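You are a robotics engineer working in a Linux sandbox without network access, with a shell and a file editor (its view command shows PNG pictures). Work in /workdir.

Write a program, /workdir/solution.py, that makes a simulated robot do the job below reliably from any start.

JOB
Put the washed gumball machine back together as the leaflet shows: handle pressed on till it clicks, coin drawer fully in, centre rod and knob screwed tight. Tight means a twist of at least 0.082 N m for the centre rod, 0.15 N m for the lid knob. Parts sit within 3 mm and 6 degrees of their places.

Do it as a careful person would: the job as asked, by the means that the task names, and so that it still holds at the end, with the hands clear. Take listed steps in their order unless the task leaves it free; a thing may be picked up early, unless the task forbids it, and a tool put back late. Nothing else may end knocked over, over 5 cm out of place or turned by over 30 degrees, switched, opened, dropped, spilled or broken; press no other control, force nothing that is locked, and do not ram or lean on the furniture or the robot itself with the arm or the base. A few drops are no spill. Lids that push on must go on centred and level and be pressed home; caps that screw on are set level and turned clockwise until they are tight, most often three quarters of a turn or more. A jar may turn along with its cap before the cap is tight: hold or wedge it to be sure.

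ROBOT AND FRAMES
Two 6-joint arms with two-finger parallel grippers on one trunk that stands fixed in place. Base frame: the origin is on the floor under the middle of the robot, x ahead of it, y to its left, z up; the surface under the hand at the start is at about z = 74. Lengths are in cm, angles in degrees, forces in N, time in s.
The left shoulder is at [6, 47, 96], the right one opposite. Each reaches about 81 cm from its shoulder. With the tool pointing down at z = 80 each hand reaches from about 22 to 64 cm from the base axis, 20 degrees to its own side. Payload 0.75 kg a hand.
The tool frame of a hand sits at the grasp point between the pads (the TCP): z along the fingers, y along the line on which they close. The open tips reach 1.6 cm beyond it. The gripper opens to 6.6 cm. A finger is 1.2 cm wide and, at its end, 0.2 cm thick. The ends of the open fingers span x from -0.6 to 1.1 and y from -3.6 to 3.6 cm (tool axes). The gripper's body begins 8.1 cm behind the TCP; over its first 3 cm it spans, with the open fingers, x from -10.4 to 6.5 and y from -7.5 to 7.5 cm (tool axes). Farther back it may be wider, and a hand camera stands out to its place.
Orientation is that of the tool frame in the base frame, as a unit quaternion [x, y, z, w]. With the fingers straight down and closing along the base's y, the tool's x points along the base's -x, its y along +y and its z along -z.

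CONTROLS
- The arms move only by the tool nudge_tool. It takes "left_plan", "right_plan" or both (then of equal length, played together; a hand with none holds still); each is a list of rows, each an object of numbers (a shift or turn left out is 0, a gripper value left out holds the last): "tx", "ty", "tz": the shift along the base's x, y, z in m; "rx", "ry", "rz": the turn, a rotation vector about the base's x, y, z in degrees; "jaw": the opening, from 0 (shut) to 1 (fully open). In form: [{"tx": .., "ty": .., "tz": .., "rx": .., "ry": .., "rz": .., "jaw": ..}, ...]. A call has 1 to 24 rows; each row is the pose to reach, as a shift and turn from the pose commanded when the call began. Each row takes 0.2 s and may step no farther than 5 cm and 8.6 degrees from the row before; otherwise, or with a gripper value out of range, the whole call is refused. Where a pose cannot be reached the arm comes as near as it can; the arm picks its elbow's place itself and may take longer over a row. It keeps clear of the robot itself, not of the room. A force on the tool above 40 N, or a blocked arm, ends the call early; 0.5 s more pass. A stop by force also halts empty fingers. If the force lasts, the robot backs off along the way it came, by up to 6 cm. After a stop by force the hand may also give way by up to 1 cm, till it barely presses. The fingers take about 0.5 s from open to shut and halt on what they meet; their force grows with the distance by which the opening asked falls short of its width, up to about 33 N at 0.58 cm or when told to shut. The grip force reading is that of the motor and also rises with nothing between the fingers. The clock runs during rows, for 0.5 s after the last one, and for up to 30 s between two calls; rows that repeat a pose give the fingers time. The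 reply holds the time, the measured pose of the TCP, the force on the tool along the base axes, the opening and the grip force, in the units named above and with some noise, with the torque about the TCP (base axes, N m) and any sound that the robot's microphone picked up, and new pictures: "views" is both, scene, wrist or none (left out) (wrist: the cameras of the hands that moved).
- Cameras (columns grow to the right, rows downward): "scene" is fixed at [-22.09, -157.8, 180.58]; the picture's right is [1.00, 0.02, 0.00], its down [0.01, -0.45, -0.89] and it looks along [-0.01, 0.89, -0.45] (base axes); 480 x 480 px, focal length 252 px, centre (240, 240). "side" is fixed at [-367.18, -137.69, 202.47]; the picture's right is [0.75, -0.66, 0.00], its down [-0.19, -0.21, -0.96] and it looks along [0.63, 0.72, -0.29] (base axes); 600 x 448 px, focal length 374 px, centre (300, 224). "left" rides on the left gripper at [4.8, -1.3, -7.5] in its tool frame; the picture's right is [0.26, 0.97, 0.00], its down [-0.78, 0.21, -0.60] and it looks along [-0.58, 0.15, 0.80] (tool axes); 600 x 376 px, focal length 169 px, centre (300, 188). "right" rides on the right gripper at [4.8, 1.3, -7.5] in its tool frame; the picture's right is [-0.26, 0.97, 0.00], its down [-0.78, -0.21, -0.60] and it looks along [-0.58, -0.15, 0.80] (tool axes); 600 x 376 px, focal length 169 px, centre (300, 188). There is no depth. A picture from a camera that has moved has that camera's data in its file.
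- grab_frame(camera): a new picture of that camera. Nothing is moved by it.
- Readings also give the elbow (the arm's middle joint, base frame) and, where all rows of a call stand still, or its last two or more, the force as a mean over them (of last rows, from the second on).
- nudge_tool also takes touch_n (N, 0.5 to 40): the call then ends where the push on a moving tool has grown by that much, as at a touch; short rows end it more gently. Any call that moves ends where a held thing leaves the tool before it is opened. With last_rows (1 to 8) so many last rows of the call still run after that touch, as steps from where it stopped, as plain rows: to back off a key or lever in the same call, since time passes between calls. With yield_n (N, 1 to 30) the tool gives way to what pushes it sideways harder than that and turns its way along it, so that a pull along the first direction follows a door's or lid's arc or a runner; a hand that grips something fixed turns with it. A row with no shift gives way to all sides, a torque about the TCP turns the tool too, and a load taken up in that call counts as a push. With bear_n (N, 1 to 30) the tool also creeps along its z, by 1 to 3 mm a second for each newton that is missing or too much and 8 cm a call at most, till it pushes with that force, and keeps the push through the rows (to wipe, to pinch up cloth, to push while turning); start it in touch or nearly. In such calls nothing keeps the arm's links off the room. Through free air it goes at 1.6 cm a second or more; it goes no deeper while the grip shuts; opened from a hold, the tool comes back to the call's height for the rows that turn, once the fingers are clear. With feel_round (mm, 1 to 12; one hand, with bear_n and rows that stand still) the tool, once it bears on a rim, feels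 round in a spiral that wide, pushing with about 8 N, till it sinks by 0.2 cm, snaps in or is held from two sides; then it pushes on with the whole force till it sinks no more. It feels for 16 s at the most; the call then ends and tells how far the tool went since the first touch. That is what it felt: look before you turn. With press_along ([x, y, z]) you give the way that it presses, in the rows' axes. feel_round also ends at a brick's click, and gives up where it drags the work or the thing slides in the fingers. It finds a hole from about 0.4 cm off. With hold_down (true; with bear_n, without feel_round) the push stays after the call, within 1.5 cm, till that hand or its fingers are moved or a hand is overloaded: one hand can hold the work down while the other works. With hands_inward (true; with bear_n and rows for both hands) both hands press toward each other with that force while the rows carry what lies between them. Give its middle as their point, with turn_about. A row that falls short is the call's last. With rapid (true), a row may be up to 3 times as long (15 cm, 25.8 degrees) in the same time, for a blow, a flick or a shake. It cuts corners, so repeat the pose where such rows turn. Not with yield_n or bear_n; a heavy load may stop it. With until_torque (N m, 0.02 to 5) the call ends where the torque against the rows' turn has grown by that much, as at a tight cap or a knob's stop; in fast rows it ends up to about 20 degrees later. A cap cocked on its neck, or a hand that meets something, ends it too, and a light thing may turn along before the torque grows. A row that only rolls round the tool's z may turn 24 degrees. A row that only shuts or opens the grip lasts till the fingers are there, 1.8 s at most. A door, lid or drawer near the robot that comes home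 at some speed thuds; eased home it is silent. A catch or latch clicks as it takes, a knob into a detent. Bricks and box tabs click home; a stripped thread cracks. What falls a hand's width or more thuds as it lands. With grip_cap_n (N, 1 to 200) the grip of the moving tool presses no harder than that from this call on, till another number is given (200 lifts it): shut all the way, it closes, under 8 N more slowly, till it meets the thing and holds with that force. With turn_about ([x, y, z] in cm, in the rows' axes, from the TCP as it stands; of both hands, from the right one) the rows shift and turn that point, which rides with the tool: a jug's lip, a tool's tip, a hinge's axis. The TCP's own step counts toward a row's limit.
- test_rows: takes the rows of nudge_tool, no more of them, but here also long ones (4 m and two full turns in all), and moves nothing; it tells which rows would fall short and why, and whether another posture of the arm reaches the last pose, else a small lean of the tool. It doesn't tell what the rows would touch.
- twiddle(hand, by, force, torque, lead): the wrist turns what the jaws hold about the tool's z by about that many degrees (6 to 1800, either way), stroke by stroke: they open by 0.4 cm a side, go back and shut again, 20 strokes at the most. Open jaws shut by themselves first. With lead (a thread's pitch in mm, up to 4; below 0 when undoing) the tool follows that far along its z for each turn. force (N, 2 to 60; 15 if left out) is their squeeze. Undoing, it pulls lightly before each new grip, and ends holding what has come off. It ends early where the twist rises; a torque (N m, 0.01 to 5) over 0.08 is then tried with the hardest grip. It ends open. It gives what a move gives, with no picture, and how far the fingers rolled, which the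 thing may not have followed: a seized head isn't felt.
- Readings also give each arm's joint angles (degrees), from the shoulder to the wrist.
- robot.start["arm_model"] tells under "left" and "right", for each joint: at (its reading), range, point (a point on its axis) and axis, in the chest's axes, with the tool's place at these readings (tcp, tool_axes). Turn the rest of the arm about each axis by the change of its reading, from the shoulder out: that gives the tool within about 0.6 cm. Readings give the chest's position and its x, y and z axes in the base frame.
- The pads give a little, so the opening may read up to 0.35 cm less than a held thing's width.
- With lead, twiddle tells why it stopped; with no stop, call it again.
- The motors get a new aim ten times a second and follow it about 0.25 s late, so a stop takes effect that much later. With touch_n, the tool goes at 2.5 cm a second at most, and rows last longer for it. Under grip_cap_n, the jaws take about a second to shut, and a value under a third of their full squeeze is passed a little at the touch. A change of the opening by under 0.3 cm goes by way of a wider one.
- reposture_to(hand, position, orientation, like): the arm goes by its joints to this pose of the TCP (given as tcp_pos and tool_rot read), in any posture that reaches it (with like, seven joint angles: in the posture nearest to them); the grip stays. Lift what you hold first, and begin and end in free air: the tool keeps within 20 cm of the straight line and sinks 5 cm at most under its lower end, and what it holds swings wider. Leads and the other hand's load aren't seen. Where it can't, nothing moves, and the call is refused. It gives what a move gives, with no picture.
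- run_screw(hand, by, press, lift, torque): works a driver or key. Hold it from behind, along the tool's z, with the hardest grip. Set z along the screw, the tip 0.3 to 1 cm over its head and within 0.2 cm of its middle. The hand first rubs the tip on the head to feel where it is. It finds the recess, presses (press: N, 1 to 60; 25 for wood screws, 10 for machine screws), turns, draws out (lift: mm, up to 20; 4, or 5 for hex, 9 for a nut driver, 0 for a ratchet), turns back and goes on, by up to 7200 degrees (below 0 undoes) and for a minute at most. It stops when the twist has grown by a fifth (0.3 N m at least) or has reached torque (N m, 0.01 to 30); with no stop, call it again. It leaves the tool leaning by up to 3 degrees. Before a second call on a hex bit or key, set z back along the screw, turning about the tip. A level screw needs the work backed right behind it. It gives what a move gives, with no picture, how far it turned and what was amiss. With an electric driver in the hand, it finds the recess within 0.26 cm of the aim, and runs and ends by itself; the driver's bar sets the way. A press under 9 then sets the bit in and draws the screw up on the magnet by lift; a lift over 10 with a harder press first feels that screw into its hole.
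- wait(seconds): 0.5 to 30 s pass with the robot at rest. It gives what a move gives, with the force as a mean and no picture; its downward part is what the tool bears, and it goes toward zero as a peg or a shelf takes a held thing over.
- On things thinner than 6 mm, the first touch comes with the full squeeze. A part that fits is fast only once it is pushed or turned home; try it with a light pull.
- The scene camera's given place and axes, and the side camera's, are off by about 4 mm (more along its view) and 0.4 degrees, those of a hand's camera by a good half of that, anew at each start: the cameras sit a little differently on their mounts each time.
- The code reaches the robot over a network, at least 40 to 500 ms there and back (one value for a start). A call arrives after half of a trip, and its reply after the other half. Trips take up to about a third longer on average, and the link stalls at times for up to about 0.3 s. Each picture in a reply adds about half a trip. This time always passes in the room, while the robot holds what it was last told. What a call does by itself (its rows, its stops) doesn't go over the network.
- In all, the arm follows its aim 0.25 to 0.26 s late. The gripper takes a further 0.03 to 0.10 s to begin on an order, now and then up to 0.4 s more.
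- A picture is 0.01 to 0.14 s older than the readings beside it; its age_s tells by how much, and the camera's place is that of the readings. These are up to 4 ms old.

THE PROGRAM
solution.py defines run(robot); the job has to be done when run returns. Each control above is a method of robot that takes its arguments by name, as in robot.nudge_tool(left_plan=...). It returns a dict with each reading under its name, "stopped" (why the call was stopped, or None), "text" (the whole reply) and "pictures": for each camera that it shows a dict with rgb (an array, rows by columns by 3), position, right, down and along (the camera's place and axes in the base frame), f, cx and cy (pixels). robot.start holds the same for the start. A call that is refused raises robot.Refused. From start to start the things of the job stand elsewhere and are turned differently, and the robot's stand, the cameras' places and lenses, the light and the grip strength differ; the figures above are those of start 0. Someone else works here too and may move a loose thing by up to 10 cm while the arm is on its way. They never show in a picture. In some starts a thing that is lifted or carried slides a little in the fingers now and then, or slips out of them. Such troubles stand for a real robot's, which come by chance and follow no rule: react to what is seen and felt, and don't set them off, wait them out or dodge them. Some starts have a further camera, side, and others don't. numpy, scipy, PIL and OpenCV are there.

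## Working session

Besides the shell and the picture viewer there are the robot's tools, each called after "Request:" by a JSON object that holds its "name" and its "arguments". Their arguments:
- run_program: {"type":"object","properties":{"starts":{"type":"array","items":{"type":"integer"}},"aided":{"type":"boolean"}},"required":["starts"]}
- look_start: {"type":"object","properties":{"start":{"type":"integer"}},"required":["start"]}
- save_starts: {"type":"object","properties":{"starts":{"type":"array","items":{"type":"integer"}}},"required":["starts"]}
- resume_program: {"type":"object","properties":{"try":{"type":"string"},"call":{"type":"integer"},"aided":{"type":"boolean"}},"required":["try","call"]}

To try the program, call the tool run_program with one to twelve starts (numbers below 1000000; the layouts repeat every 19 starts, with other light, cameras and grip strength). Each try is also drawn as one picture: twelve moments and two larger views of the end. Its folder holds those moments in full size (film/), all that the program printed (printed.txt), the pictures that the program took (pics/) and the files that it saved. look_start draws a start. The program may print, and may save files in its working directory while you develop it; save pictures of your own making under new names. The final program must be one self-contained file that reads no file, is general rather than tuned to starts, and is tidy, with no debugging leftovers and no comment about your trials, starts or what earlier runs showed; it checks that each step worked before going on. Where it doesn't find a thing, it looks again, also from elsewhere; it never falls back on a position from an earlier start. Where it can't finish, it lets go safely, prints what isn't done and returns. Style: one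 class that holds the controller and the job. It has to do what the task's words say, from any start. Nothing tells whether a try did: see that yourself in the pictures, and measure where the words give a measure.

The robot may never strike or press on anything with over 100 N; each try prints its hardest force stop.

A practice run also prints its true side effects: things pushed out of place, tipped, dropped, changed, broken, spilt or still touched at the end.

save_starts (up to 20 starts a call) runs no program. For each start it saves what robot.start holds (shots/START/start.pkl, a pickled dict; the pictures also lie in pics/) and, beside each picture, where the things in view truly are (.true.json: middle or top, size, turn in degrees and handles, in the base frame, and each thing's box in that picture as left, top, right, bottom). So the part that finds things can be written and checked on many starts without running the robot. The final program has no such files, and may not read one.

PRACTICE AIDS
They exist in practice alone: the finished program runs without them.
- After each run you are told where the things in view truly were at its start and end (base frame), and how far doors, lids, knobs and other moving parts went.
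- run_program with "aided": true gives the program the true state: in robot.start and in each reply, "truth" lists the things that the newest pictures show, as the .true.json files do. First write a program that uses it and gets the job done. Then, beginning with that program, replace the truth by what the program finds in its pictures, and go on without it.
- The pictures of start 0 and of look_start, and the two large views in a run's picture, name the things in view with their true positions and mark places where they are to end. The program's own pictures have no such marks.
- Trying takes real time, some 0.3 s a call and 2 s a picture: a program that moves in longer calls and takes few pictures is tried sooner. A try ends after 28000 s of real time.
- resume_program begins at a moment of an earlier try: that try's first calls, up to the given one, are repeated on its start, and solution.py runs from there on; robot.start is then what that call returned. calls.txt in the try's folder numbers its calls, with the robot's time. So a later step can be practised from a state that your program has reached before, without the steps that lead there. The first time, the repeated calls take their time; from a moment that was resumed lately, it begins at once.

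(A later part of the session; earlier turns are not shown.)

View /tmp/a.png

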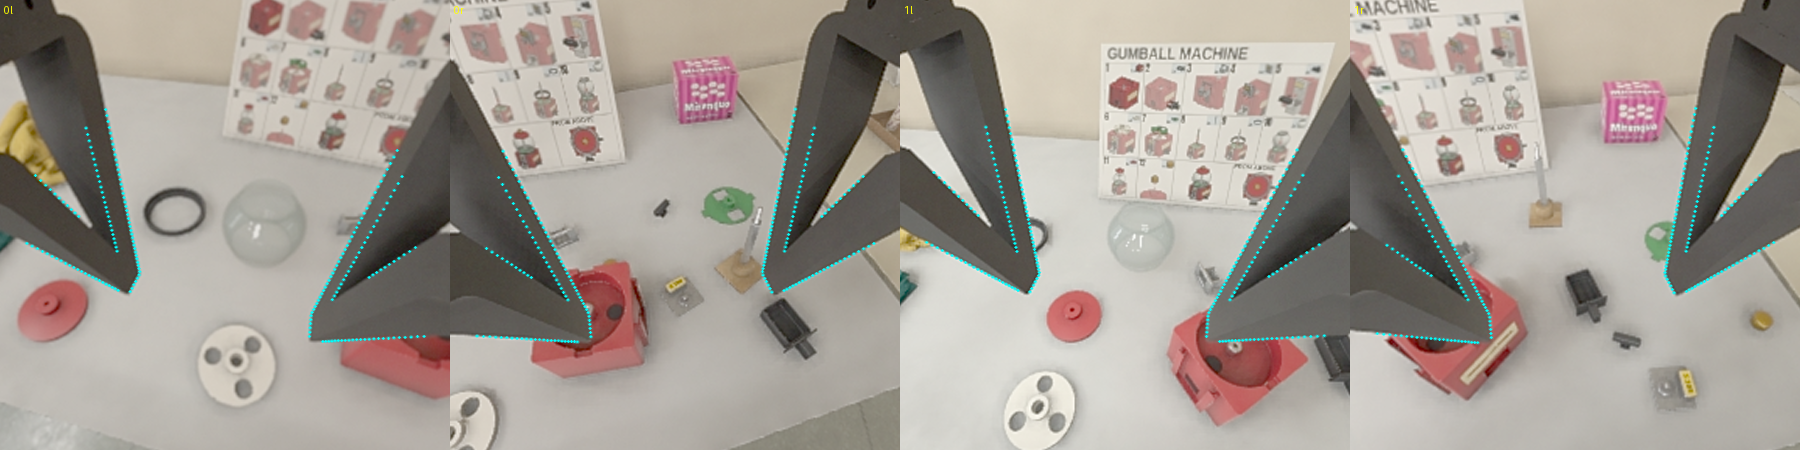

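```bash
cd /workdir && ls -la . src dev runs && cat src/a_head.py src/b_shapes.py
```

```text
.:
total 40
drwxr-xr-x  8 agent agent 4096 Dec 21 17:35 .
drwxr-xr-x 22 root  root  4096 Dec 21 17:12 ..
drwxr-xr-x  2 agent agent 4096 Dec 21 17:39 dev
drwxr-xr-x  2 agent agent 4096 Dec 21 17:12 pics
drwxr-xr-x  9 agent agent 4096 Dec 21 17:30 runs
drwxr-xr-x 21 agent agent 4096 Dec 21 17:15 shots
-rw-r--r--  1 agent agent 7393 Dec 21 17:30 solution.py
drwxr-xr-x  2 agent agent 4096 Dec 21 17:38 src
drwxr-xr-x  3 agent agent 4096 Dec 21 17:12 start0

dev:
total 52
drwxr-xr-x 2 agent agent 4096 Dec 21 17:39 .
drwxr-xr-x 8 agent agent 4096 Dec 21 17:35 ..
-rw-r--r-- 1 agent agent 1838 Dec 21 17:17 base0.py
-rw-r--r-- 1 agent agent 4517 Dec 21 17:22 base1.py
-rw-r--r-- 1 agent agent 1530 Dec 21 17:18 kin.py
-rw-r--r-- 1 agent agent 1179 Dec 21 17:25 logs.py
-rw-r--r-- 1 agent agent 3165 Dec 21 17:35 m_body.py
-rw-r--r-- 1 agent agent 1547 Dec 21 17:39 m_finger.py
-rw-r--r-- 1 agent agent 3836 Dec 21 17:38 m_parts.py
-rw-r--r-- 1 agent agent 6833 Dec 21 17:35 measure.py
-rw-r--r-- 1 agent agent  861 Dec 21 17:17 show.py

runs:
total 36
drwxr-xr-x 9 agent agent 4096 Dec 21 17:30 .
drwxr-xr-x 8 agent agent 4096 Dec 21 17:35 ..
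drwxr-xr-x 3 agent agent 4096 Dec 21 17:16 002_start4
drwxr-xr-x 4 agent agent 4096 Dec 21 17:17 003_start4
drwxr-xr-x 4 agent agent 4096 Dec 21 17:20 004_start4
drwxr-xr-x 4 agent agent 4096 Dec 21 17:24 005_start10
drwxr-xr-x 4 agent agent 4096 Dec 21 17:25 005_start5
drwxr-xr-x 4 agent agent 4096 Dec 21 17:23 005_start9
drwxr-xr-x 4 agent agent 4096 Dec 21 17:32 006_start17

src:
total 20
drwxr-xr-x 2 agent agent 4096 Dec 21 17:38 .
drwxr-xr-x 8 agent agent 4096 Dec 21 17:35 ..
-rw-r--r-- 1 agent agent 1652 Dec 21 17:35 a_head.py
-rw-r--r-- 1 agent agent 6478 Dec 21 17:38 b_shapes.py
"""Puts the gumball machine together, guided by part models that are fitted to the hand cameras' pictures.

Lengths are in cm and angles in degrees. A pose is a 4 x 4 matrix.
"""
import cv2
import numpy as np
from scipy.spatial.transform import Rotation

X, Y, Z = np.eye(3)


# ---------------------------------------------------------------- poses

def turn(vector):
    """Rotation matrix of a rotation vector."""
    return cv2.Rodrigues(np.radians(np.asarray(vector, float)))[0]


def rotvec(matrix):
    return Rotation.from_matrix(matrix[:3, :3]).as_rotvec(degrees=True)


def pose(position=(0, 0, 0), rotation=None):
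    out = np.eye(4)
    out[:3, 3] = position
    if rotation is not None:
        out[:3, :3] = rotation
    return out


def shift(x=0, y=0, z=0):
    return pose((x, y, z))


def spin(axis, angle):
    return pose(rotation=turn(axis * angle))


def inverse(p):
    return pose(-p[:3, :3].T @ p[:3, 3], p[:3, :3].T)


def carry(p, points):
    return np.asarray(points, float) @ p[:3, :3].T + p[:3, 3]


def moved(p, step):
    """The pose after a step (three shifts, three turns) in its own axes."""
    return p @ pose(step[:3], turn(step[3:]))


def step_between(a, b):
    d = inverse(a) @ b
    return np.r_[d[:3, 3], rotvec(d)]


def heading(p):
    return np.degrees(np.arctan2(p[1, 0] - p[0, 1], p[0, 0] + p[1, 1]))


def wrap(angle, period=360):
    return (angle + period / 2) % period - period / 2


def norm(v):
    return np.linalg.norm(v, axis=-1)


def unit(v):
    return v / np.maximum(norm(v), 1e-9)[..., None]


def angle_between(a, b):
    return np.degrees(np.arccos(np.clip(unit(a) @ unit(b), -1, 1)))


# ---------------------------------------------------------------- shapes
# A shape is a pair: triangles that hide what lies behind them, and edge segments that show in a picture.
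# A segment is a row of: start, end, the two face normals beside it, its rounding and its slope.
# A rounding below zero marks the outline of a turned surface, whose place depends on the view.

def segment(a, b, n1=(0, 0, 0), n2=None, rounding=0.0):
    return np.r_[a, b, n1, n1 if n2 is None else n2, rounding]


def join(*shapes):
    return (np.concatenate([s[0] for s in shapes]).reshape(-1, 3, 3), np.concatenate([s[1] for s in shapes]))


def placed(p, shape):
    s = shape[1].copy()
    s[:, 0:3], s[:, 3:6] = carry(p, s[:, 0:3]), carry(p, s[:, 3:6])
    s[:, 6:9], s[:, 9:12] = s[:, 6:9] @ p[:3, :3].T, s[:, 9:12] @ p[:3, :3].T
    return carry(p, shape[0]), s


def plain(shape):
    """The shape without its edges."""
    return shape[0], np.zeros((0, 13))


def clear(shape):
    """The shape's edges alone."""
    return np.zeros((0, 3, 3)), shape[1]


def lines(points, normal=(0, 0, 0), closed=False):
    points = list(points) + list(points[:1] if closed else [])
    return np.zeros((0, 3, 3)), np.array([segment(a, b, normal) for a, b in zip(points, points[1:])])


def arc(radius, z, start=0, end=360, centre=(0, 0), pieces=24):
    a = np.radians(np.linspace(start, end, pieces + 1))
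    r = radius / np.cos((a[1] - a[0]) / 2)
    return np.c_[centre[0] + r * np.cos(a), centre[1] + r * np.sin(a), np.full(len(a), z)]


def prism(corners, z0, z1, side=0.0, top=0.0, foot=0.0):
    """Upright prism over a convex, anticlockwise outline; side, top and foot round its edges."""
    low, high = (np.c_[np.array(corners, float), np.full(len(corners), z)] for z in (z0, z1))
    ahead = unit(np.roll(low, -1, 0) - low)
    out = np.cross(ahead, Z)
    faces, edges = [], []
    for i in range(len(low)):
        j = (i + 1) % len(low)
        faces += [(low[i], low[j], high[j]), (low[i], high[j], high[i])]
        if 0 < i < len(low) - 1:
            faces += [(high[0], high[i], high[j]), (low[0], low[j], low[i])]
        inset = side * (out[i] + out[i - 1]) / (1 + out[i] @ out[i - 1])
        edges.append(segment(low[i] - inset + Z * foot, high[i] - inset - Z * top, out[i], out[i - 1], side))
        for ring, up, r in ((high, Z, top), (low, -Z, foot)):
            inset = r * (out[i] + up)
            edges.append(segment(ring[i] - inset + side * ahead[i], ring[j] - inset - side * ahead[i], out[i], up, r))
    return np.array(faces), np.array(edges)


def box(x0, x1, y0, y1, z0, z1, **rounding):
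    return prism([(x0, y0), (x1, y0), (x1, y1), (x0, y1)], z0, z1, **rounding)


def lathe(profile, sides=20, crease=25):
    """Turned shape about z. The profile (radius, height) runs up the outside and down the inside."""
    profile = np.array(profile, float)
    along = unit(np.diff(profile, axis=0))
    normals = np.c_[along[:, 1], -along[:, 0]]
    a = np.linspace(0, 2 * np.pi, sides + 1)
    rings = [np.c_[r * np.cos(a), r * np.sin(a), np.full(sides + 1, z)] for r, z in profile]
    faces, edges = [], []
    for k, n in enumerate(normals):
        p, q = rings[k], rings[k + 1]
        faces += [np.stack([p[:-1], p[1:], q[1:]], 1), np.stack([p[:-1], q[1:], q[:-1]], 1)]
        if n[0] > 0.3:
            edges += [segment(p[0], q[0], (n[0], 0, n[1]), rounding=r) for r in (-1, -2)]
    for k, (r, z) in enumerate(profile):
        before, after = normals[max(k - 1, 0)], normals[min(k, len(normals) - 1)]
        if r > 0 and (k in (0, len(normals)) or before @ after < np.cos(np.radians(crease))):
            ring = arc(r, z, pieces=12 if r < 0.95 else 20 if r < 2.5 else 40)
            for p, q in zip(ring, ring[1:]):
                out = unit((p + q) * (1, 1, 0))
                edges.append(segment(p, q, out * before[0] + Z * before[1], out * after[0] + Z * after[1]))
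    return np.concatenate(faces), np.array(edges)


def sampled(shape, spacing):
    """Model of a shape: its triangles and points along its edges."""
    faces, s = shape
    length = norm(s[:, 3:6] - s[:, 0:3])
    count = np.maximum(1, np.round(length / spacing)).astype(int) if np.isscalar(spacing) else spacing
    part = np.concatenate([(np.arange(n) + 0.5) / n for n in count])[:, None]
    s = np.repeat(s, count, 0)
    faces = faces[norm(np.cross(faces[:, 1] - faces[:, 0], faces[:, 2] - faces[:, 0])) > 1e-6]
    return dict(faces=faces, point=s[:, 0:3] + part * (s[:, 3:6] - s[:, 0:3]), along=unit(s[:, 3:6] - s[:, 0:3]),
                n1=s[:, 6:9], n2=s[:, 9:12], rounding=s[:, 12], count=count)


def outline(model, eye):
    """Edge points as seen from eye: place, direction, whether they face it and whether they border the shape."""
    p, t, n1, n2, r = (model[k] for k in ('point', 'along', 'n1', 'n2', 'rounding'))
    sight = eye - p
    front1, front2 = ((n * sight).sum(1) + 1e-9 > np.maximum(r, 0) for n in (n1, n2))
    border, facing = front1 != front2, front1 | front2
    graze = unit(np.cross(t, sight))
    graze *= np.sign((graze * (n1 + n2)).sum(1))[:, None]
    out = np.where(border[:, None], graze, unit(n1 + n2))
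    p, t = p + np.maximum(r, 0)[:, None] * out, t.copy()
    facing &= border | (r < 0.12)
    turned = r < 0
    if turned.any():
        radius, height, n = p[turned, 0], p[turned, 2], n1[turned]
        cosine = (radius - n[:, 2] * (eye[2] - height) / n[:, 0]) / max(np.hypot(eye[0], eye[1]), 1e-6)
        a = np.arctan2(eye[1], eye[0]) + (2 * r[turned] + 3) * np.arccos(np.clip(cosine, -1, 1))
        radial = np.c_[np.cos(a), np.sin(a), np.zeros(len(a))]
        p[turned] = radial * radius[:, None] + Z * height[:, None]
        t[turned] = radial * t[turned, :1] + Z * t[turned, 2:]
        out[turned] = radial * n[:, :1] + Z * n[:, 2:]
        facing[turned] = border[turned] = np.abs(cosine) < 0.97
    return p, t, out, facing, border


def hidden(points, faces, slack):
    """Which points lie behind a triangle; both are in the camera's frame."""
    a, b, c = faces[:, 0], faces[:, 1], faces[:, 2]
    volume = (a * np.cross(b, c)).sum(1)
    a, b, c, volume = (v[volume < 0] for v in (a, b, c, volume))
    rays = unit(points).astype(np.float32)
    u, v, w = (rays @ np.cross(p, q).T.astype(np.float32) for p, q in ((a, b), (b, c), (c, a)))
    limit = (norm(points) - slack).astype(np.float32)[:, None]
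    return ((u <= 0) & (v <= 0) & (w <= 0) & ((u + v + w) * limit < volume.astype(np.float32))).any(1)
```

```bash
cd /workdir && cat dev/kin.py dev/base1.py dev/show.py dev/logs.py
```

```text
import numpy as np
from scipy.spatial.transform import Rotation as Rot
def rz(a):
    c,s=np.cos(np.radians(a)),np.sin(np.radians(a)); return np.array([[c,-s,0],[s,c,0],[0,0,1.]])
def ry(a):
    c,s=np.cos(np.radians(a)),np.sin(np.radians(a)); return np.array([[c,0,s],[0,1.,0],[-s,0,c]])
def rx(a):
    c,s=np.cos(np.radians(a)),np.sin(np.radians(a)); return np.array([[1.,0,0],[0,c,-s],[0,s,c]])
DOWN = np.diag([-1., 1., -1.])
SG={'left':-1,'right':1}
SH={'left':np.array([6,47,96.]),'right':np.array([6,-47,96.])}
L1,L2,L3,BEND=30.585,30.0,19.97,11.23
LO=np.array([-175,-104,2,-175,-105,-175.]);HI=np.array([175,70,178,175,126,175.])
def fk(h,q):
    s=SG[h]; A=rz(s*q[0])
    e=SH[h]+A@ry(q[1]+BEND)[:,2]*L1
    F=A@ry(q[1]+q[2]); w=e+F[:,2]*L2
    R=F@rz(s*q[3])@ry(q[4])@rz(s*q[5])
    return w+R[:,2]*L3,R,e,w
def ik(h,p,R):
    s=SG[h]; w=np.asarray(p,float)-R[:,2]*L3-SH[h]
    d=np.linalg.norm(w)
    if d>L1+L2-1e-6 or d<5: return []
    az=np.degrees(np.arctan2(w[1],w[0])); el=np.degrees(np.arctan2(np.hypot(w[0],w[1]),w[2]))
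    a=np.degrees(np.arccos((L1*L1+d*d-L2*L2)/(2*L1*d))); b=np.degrees(np.arccos((L2*L2+d*d-L1*L1)/(2*L2*d)))
    q2=el-a-BEND; q4=el+b-q2
    M=(rz(az)@ry(el+b)).T@R
    out=[]
    for f in (1,-1):
        q6=f*np.degrees(np.arccos(np.clip(M[2,2],-1,1)))
        q5=np.degrees(np.arctan2(f*M[1,2],f*M[0,2])); q7=np.degrees(np.arctan2(f*M[2,1],-f*M[2,0]))
        q=np.array([s*az,q2,q4,s*q5,q6,s*q7])
        out.append(q)
    return out
def margin(q): return min((q-LO).min(),(HI-q).min())
import pickle
class B:
    def __init__(s, robot):
        s.r = robot; s.last = robot.start; s.log=[]
    def pos(s,h): return np.array(s.last[h+'_tcp_pos'],float)
    def rot(s,h): return Rot.from_quat(s.last[h+'_tool_rot']).as_matrix()
    def q(s,h): return np.delete(s.last[h+'_joint angles'],2)
    def path(s,h,poses,jaw=None,**kw):
        p0,R0=s.pos(h),s.rot(h)
        for c in range(0,len(poses),24):
            rows=[]
            for p,R in poses[c:c+24]:
                d=(p-p0)/100; w=Rot.from_matrix(R@R0.T).as_rotvec(degrees=True)
                row=dict(tx=d[0],ty=d[1],tz=d[2],rx=w[0],ry=w[1],rz=w[2])
                if jaw is not None: row['jaw']=jaw
                rows.append({k:float(v) for k,v in row.items()})
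            p0,R0=p,R
            s.last=s.r.nudge_tool(**{h+'_plan':rows},**kw)
            if s.last['stopped']: print('STOP',s.last['stopped']); break
        return s.last
    def move(s,h,p=None,R=None,jaw=None,step=4.5,hold=1,**kw):
        p0,R0=s.pos(h),s.rot(h)
        d=np.zeros(3) if p is None else np.array(p,float)-p0
        w=np.zeros(3) if R is None else Rot.from_matrix(R@R0.T).as_rotvec(degrees=True)
        n=int(max(1,np.ceil(np.linalg.norm(d)/step),np.ceil(np.linalg.norm(w)/8.)))
        P=[(p0+d*i/n,Rot.from_rotvec(w*i/n,degrees=True).as_matrix()@R0) for i in range(1,n+1)]
        return s.path(h,P+[P[-1]]*hold,jaw,**kw)
    def jmove(s,h,q1,zmin=None,jaw=None):
        q0=s.q(h); pa,Ra,_,_=fk(h,q0); pb,Rb,_,_=fk(h,q1)
        P=[];lp,lR=pa,Ra
        T=np.linspace(0,1,200)[1:]
        for t in T:
            _,R,_,_=fk(h,q0+(q1-q0)*t); p=pa+(pb-pa)*t
            if np.linalg.norm(p-lp)>4 or np.linalg.norm(Rot.from_matrix(R@lR.T).as_rotvec(degrees=True))>6.5 or t==1:
                P.append((p,R));lp,lR=p,R
        return s.path(h,P+[P[-1]],jaw)
    def snap(s,h,tag):
        r=s.r.grab_frame(camera=h)
        p=r['pictures'][h]
        s.log.append((tag,h,p,r.get('truth'),{k:v for k,v in s.last.items() if k!='pictures'}))
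        return r
    def save(s):
        pickle.dump(s.log,open('log.pkl','wb'))
    def truth(s,name):
        return [t for t in s.r.start['truth'] if t['name']==name][0]
def best_ik(h,p,R,q0=None):
    c=[q for q in ik(h,p,R) if margin(q)>3 and q[2]>10]
    if not c: return None
    return c[0] if q0 is None else min(c,key=lambda q:np.abs(q-q0).sum())
def grip_pts():
    P=[]
    for z,xs,ys in ((1.6,(-.6,1.1),(3.6,)),(-1,(-1.2,1.7),(3.3,4.8)),(-4,(-2,2.5),(3.3,5.5,7)),(-6,(-2.5,3),(3.3,5.5,7.5))):
        for x in xs:
            for y in ys: P+=[(x,y,z),(x,-y,z)]
    for z in (-8.1,-11):
        for x in np.linspace(-10.4,6.5,8):
            for y in np.linspace(-7.5,7.5,7): P.append((x,y,z))
    return np.array(P)
GP=grip_pts()
def clear(p,R,things,m=1.3):
    X=p+GP@R.T
    if X[:,2].min()<74+m: return False
    for t in things:
        if t['name']=='leaflet': continue
        l=(X-t['centre'])@rz(t['yaw'])
        if (np.abs(l)<np.array(t['size'])/2+m).all(1).any(): return False
    return True
def view_pose(h,T,az,el,dist,things,q0,offs=(0,10,-10,20,28,-18)):
    d=rz(az)@np.array([np.cos(np.radians(el)),0,-np.sin(np.radians(el))])
    best=None
    for extra in (0,1.5,3,5,8):
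      cam=T-d*(dist+extra)
      for off in offs+(45,55,65):
        for roll in range(-180,180,15):
            R=rz(az)@ry(-(90-el))@DOWN@rz(roll)@ry(off)
            p=cam-R@np.array([4.8,1.3*SG[h],-7.5])
            if R[2,2]>-0.3 or not clear(p,R,things): continue
            for q in ik(h,p,R):
                if margin(q)<6 or q[2]<15 or q[4]<12 or abs(q[3])>110: continue
                c=abs(off-10)*1.5+np.abs(q-q0).sum()*.05+abs(q[3])*.1+(60 if off>30 else 0)
                if best is None or c<best[0]: best=(c,p,R,q)
      if best: return best[1:]
def survey(b,h,name,views,things):
    t=[x for x in things if x['name']==name][0]
    for az,el,dist,*o in views:
        T=np.array(t['centre'])+(rz(t['yaw'])@np.array(o[0]) if o else 0)
        v=view_pose(h,T,az+t['yaw'],el,dist,things,b.q(h))
        if v is None: print('no view',name,az,el); continue
        p,R,q=v
        def high(p,R):
            for z in (96,93,90,87):
                pp=np.array([p[0],p[1],max(z,p[2])]); qq=best_ik(h,pp,R,q)
                if qq is not None: return pp,qq
            return p,q
        b.move(h,high(b.pos(h),b.rot(h))[0],hold=0)
        b.jmove(h,high(p,R)[1])
        b.move(h,p,R,step=3,hold=2)
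        b.snap(h,'%s %d %d'%(name,az,el))
    b.move(h,high(b.pos(h),b.rot(h))[0],hold=0)
import sys
from PIL import Image, ImageDraw
def sheet(files,out,cols=2,scale=1.5,rot=True,crop=None,labels=None):
    ims=[]
    for i,f in enumerate(files):
        im=Image.open(f).convert('RGB') if isinstance(f,str) else Image.fromarray(f)
        if rot: im=im.rotate(180)
        if crop: im=im.crop(crop)
        im=im.resize((int(im.width*scale),int(im.height*scale)),Image.BICUBIC)
        ImageDraw.Draw(im).text((4,4),labels[i] if labels else (f.split('/')[-1] if isinstance(f,str) else str(i)),fill=(255,255,0))
        ims.append(im)
    w=max(i.width for i in ims);h=max(i.height for i in ims)
    rows=(len(ims)+cols-1)//cols
    S=Image.new('RGB',(w*cols,h*rows))
    for i,im in enumerate(ims): S.paste(im,((i%cols)*w,(i//cols)*h))
    S.save(out)
if __name__=='__main__':
    sheet(sys.argv[4:],sys.argv[1],int(sys.argv[2]),float(sys.argv[3]))
import sys; sys.path.insert(0,'/workdir/dev')
from kin import *
from show import sheet
import pickle,cv2
def load(*runs):
    L=[]
    for r in runs: L+=pickle.load(open(f'/workdir/runs/{r}/log.pkl','rb'))
    return L
def proj(p,X):
    X=np.asarray(X,float)-p['position']; z=X@p['along']
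    return np.stack([X@p['right']/z*p['f']+p['cx'],X@p['down']/z*p['f']+p['cy']],-1)
def lookat(p,T,half,n=440,gamma=1.0):
    d=np.asarray(T)-p['position']; D=np.linalg.norm(d); d/=D
    up=np.array([0,0,1.]) if abs(d[2])<.97 else np.array([1.,0,0])
    r=np.cross(d,up); r/=np.linalg.norm(r); dn=np.cross(d,r)
    g=np.linspace(-half,half,n); U,V=np.meshgrid(g,g)
    uv=proj(p,T+U[...,None]*r+V[...,None]*dn)-.5
    im=cv2.remap(p['rgb'],uv[...,0].astype('f4'),uv[...,1].astype('f4'),cv2.INTER_CUBIC)
    return (255*(im/255.)**gamma).astype('u1')
def partsheet(L,name,half,out,cols=4,n=440,gamma=1.):
    ims=[];lab=[]
    for i,(tag,h,p,t,l) in enumerate(L):
        if tag.startswith(name):
            T=np.array([x for x in t if x['name']==name][0]['centre'])
            ims.append(lookat(p,T,half,n,gamma)); lab.append('%d %s'%(i,tag))
    sheet(ims,out,cols,1,False,labels=lab)
```

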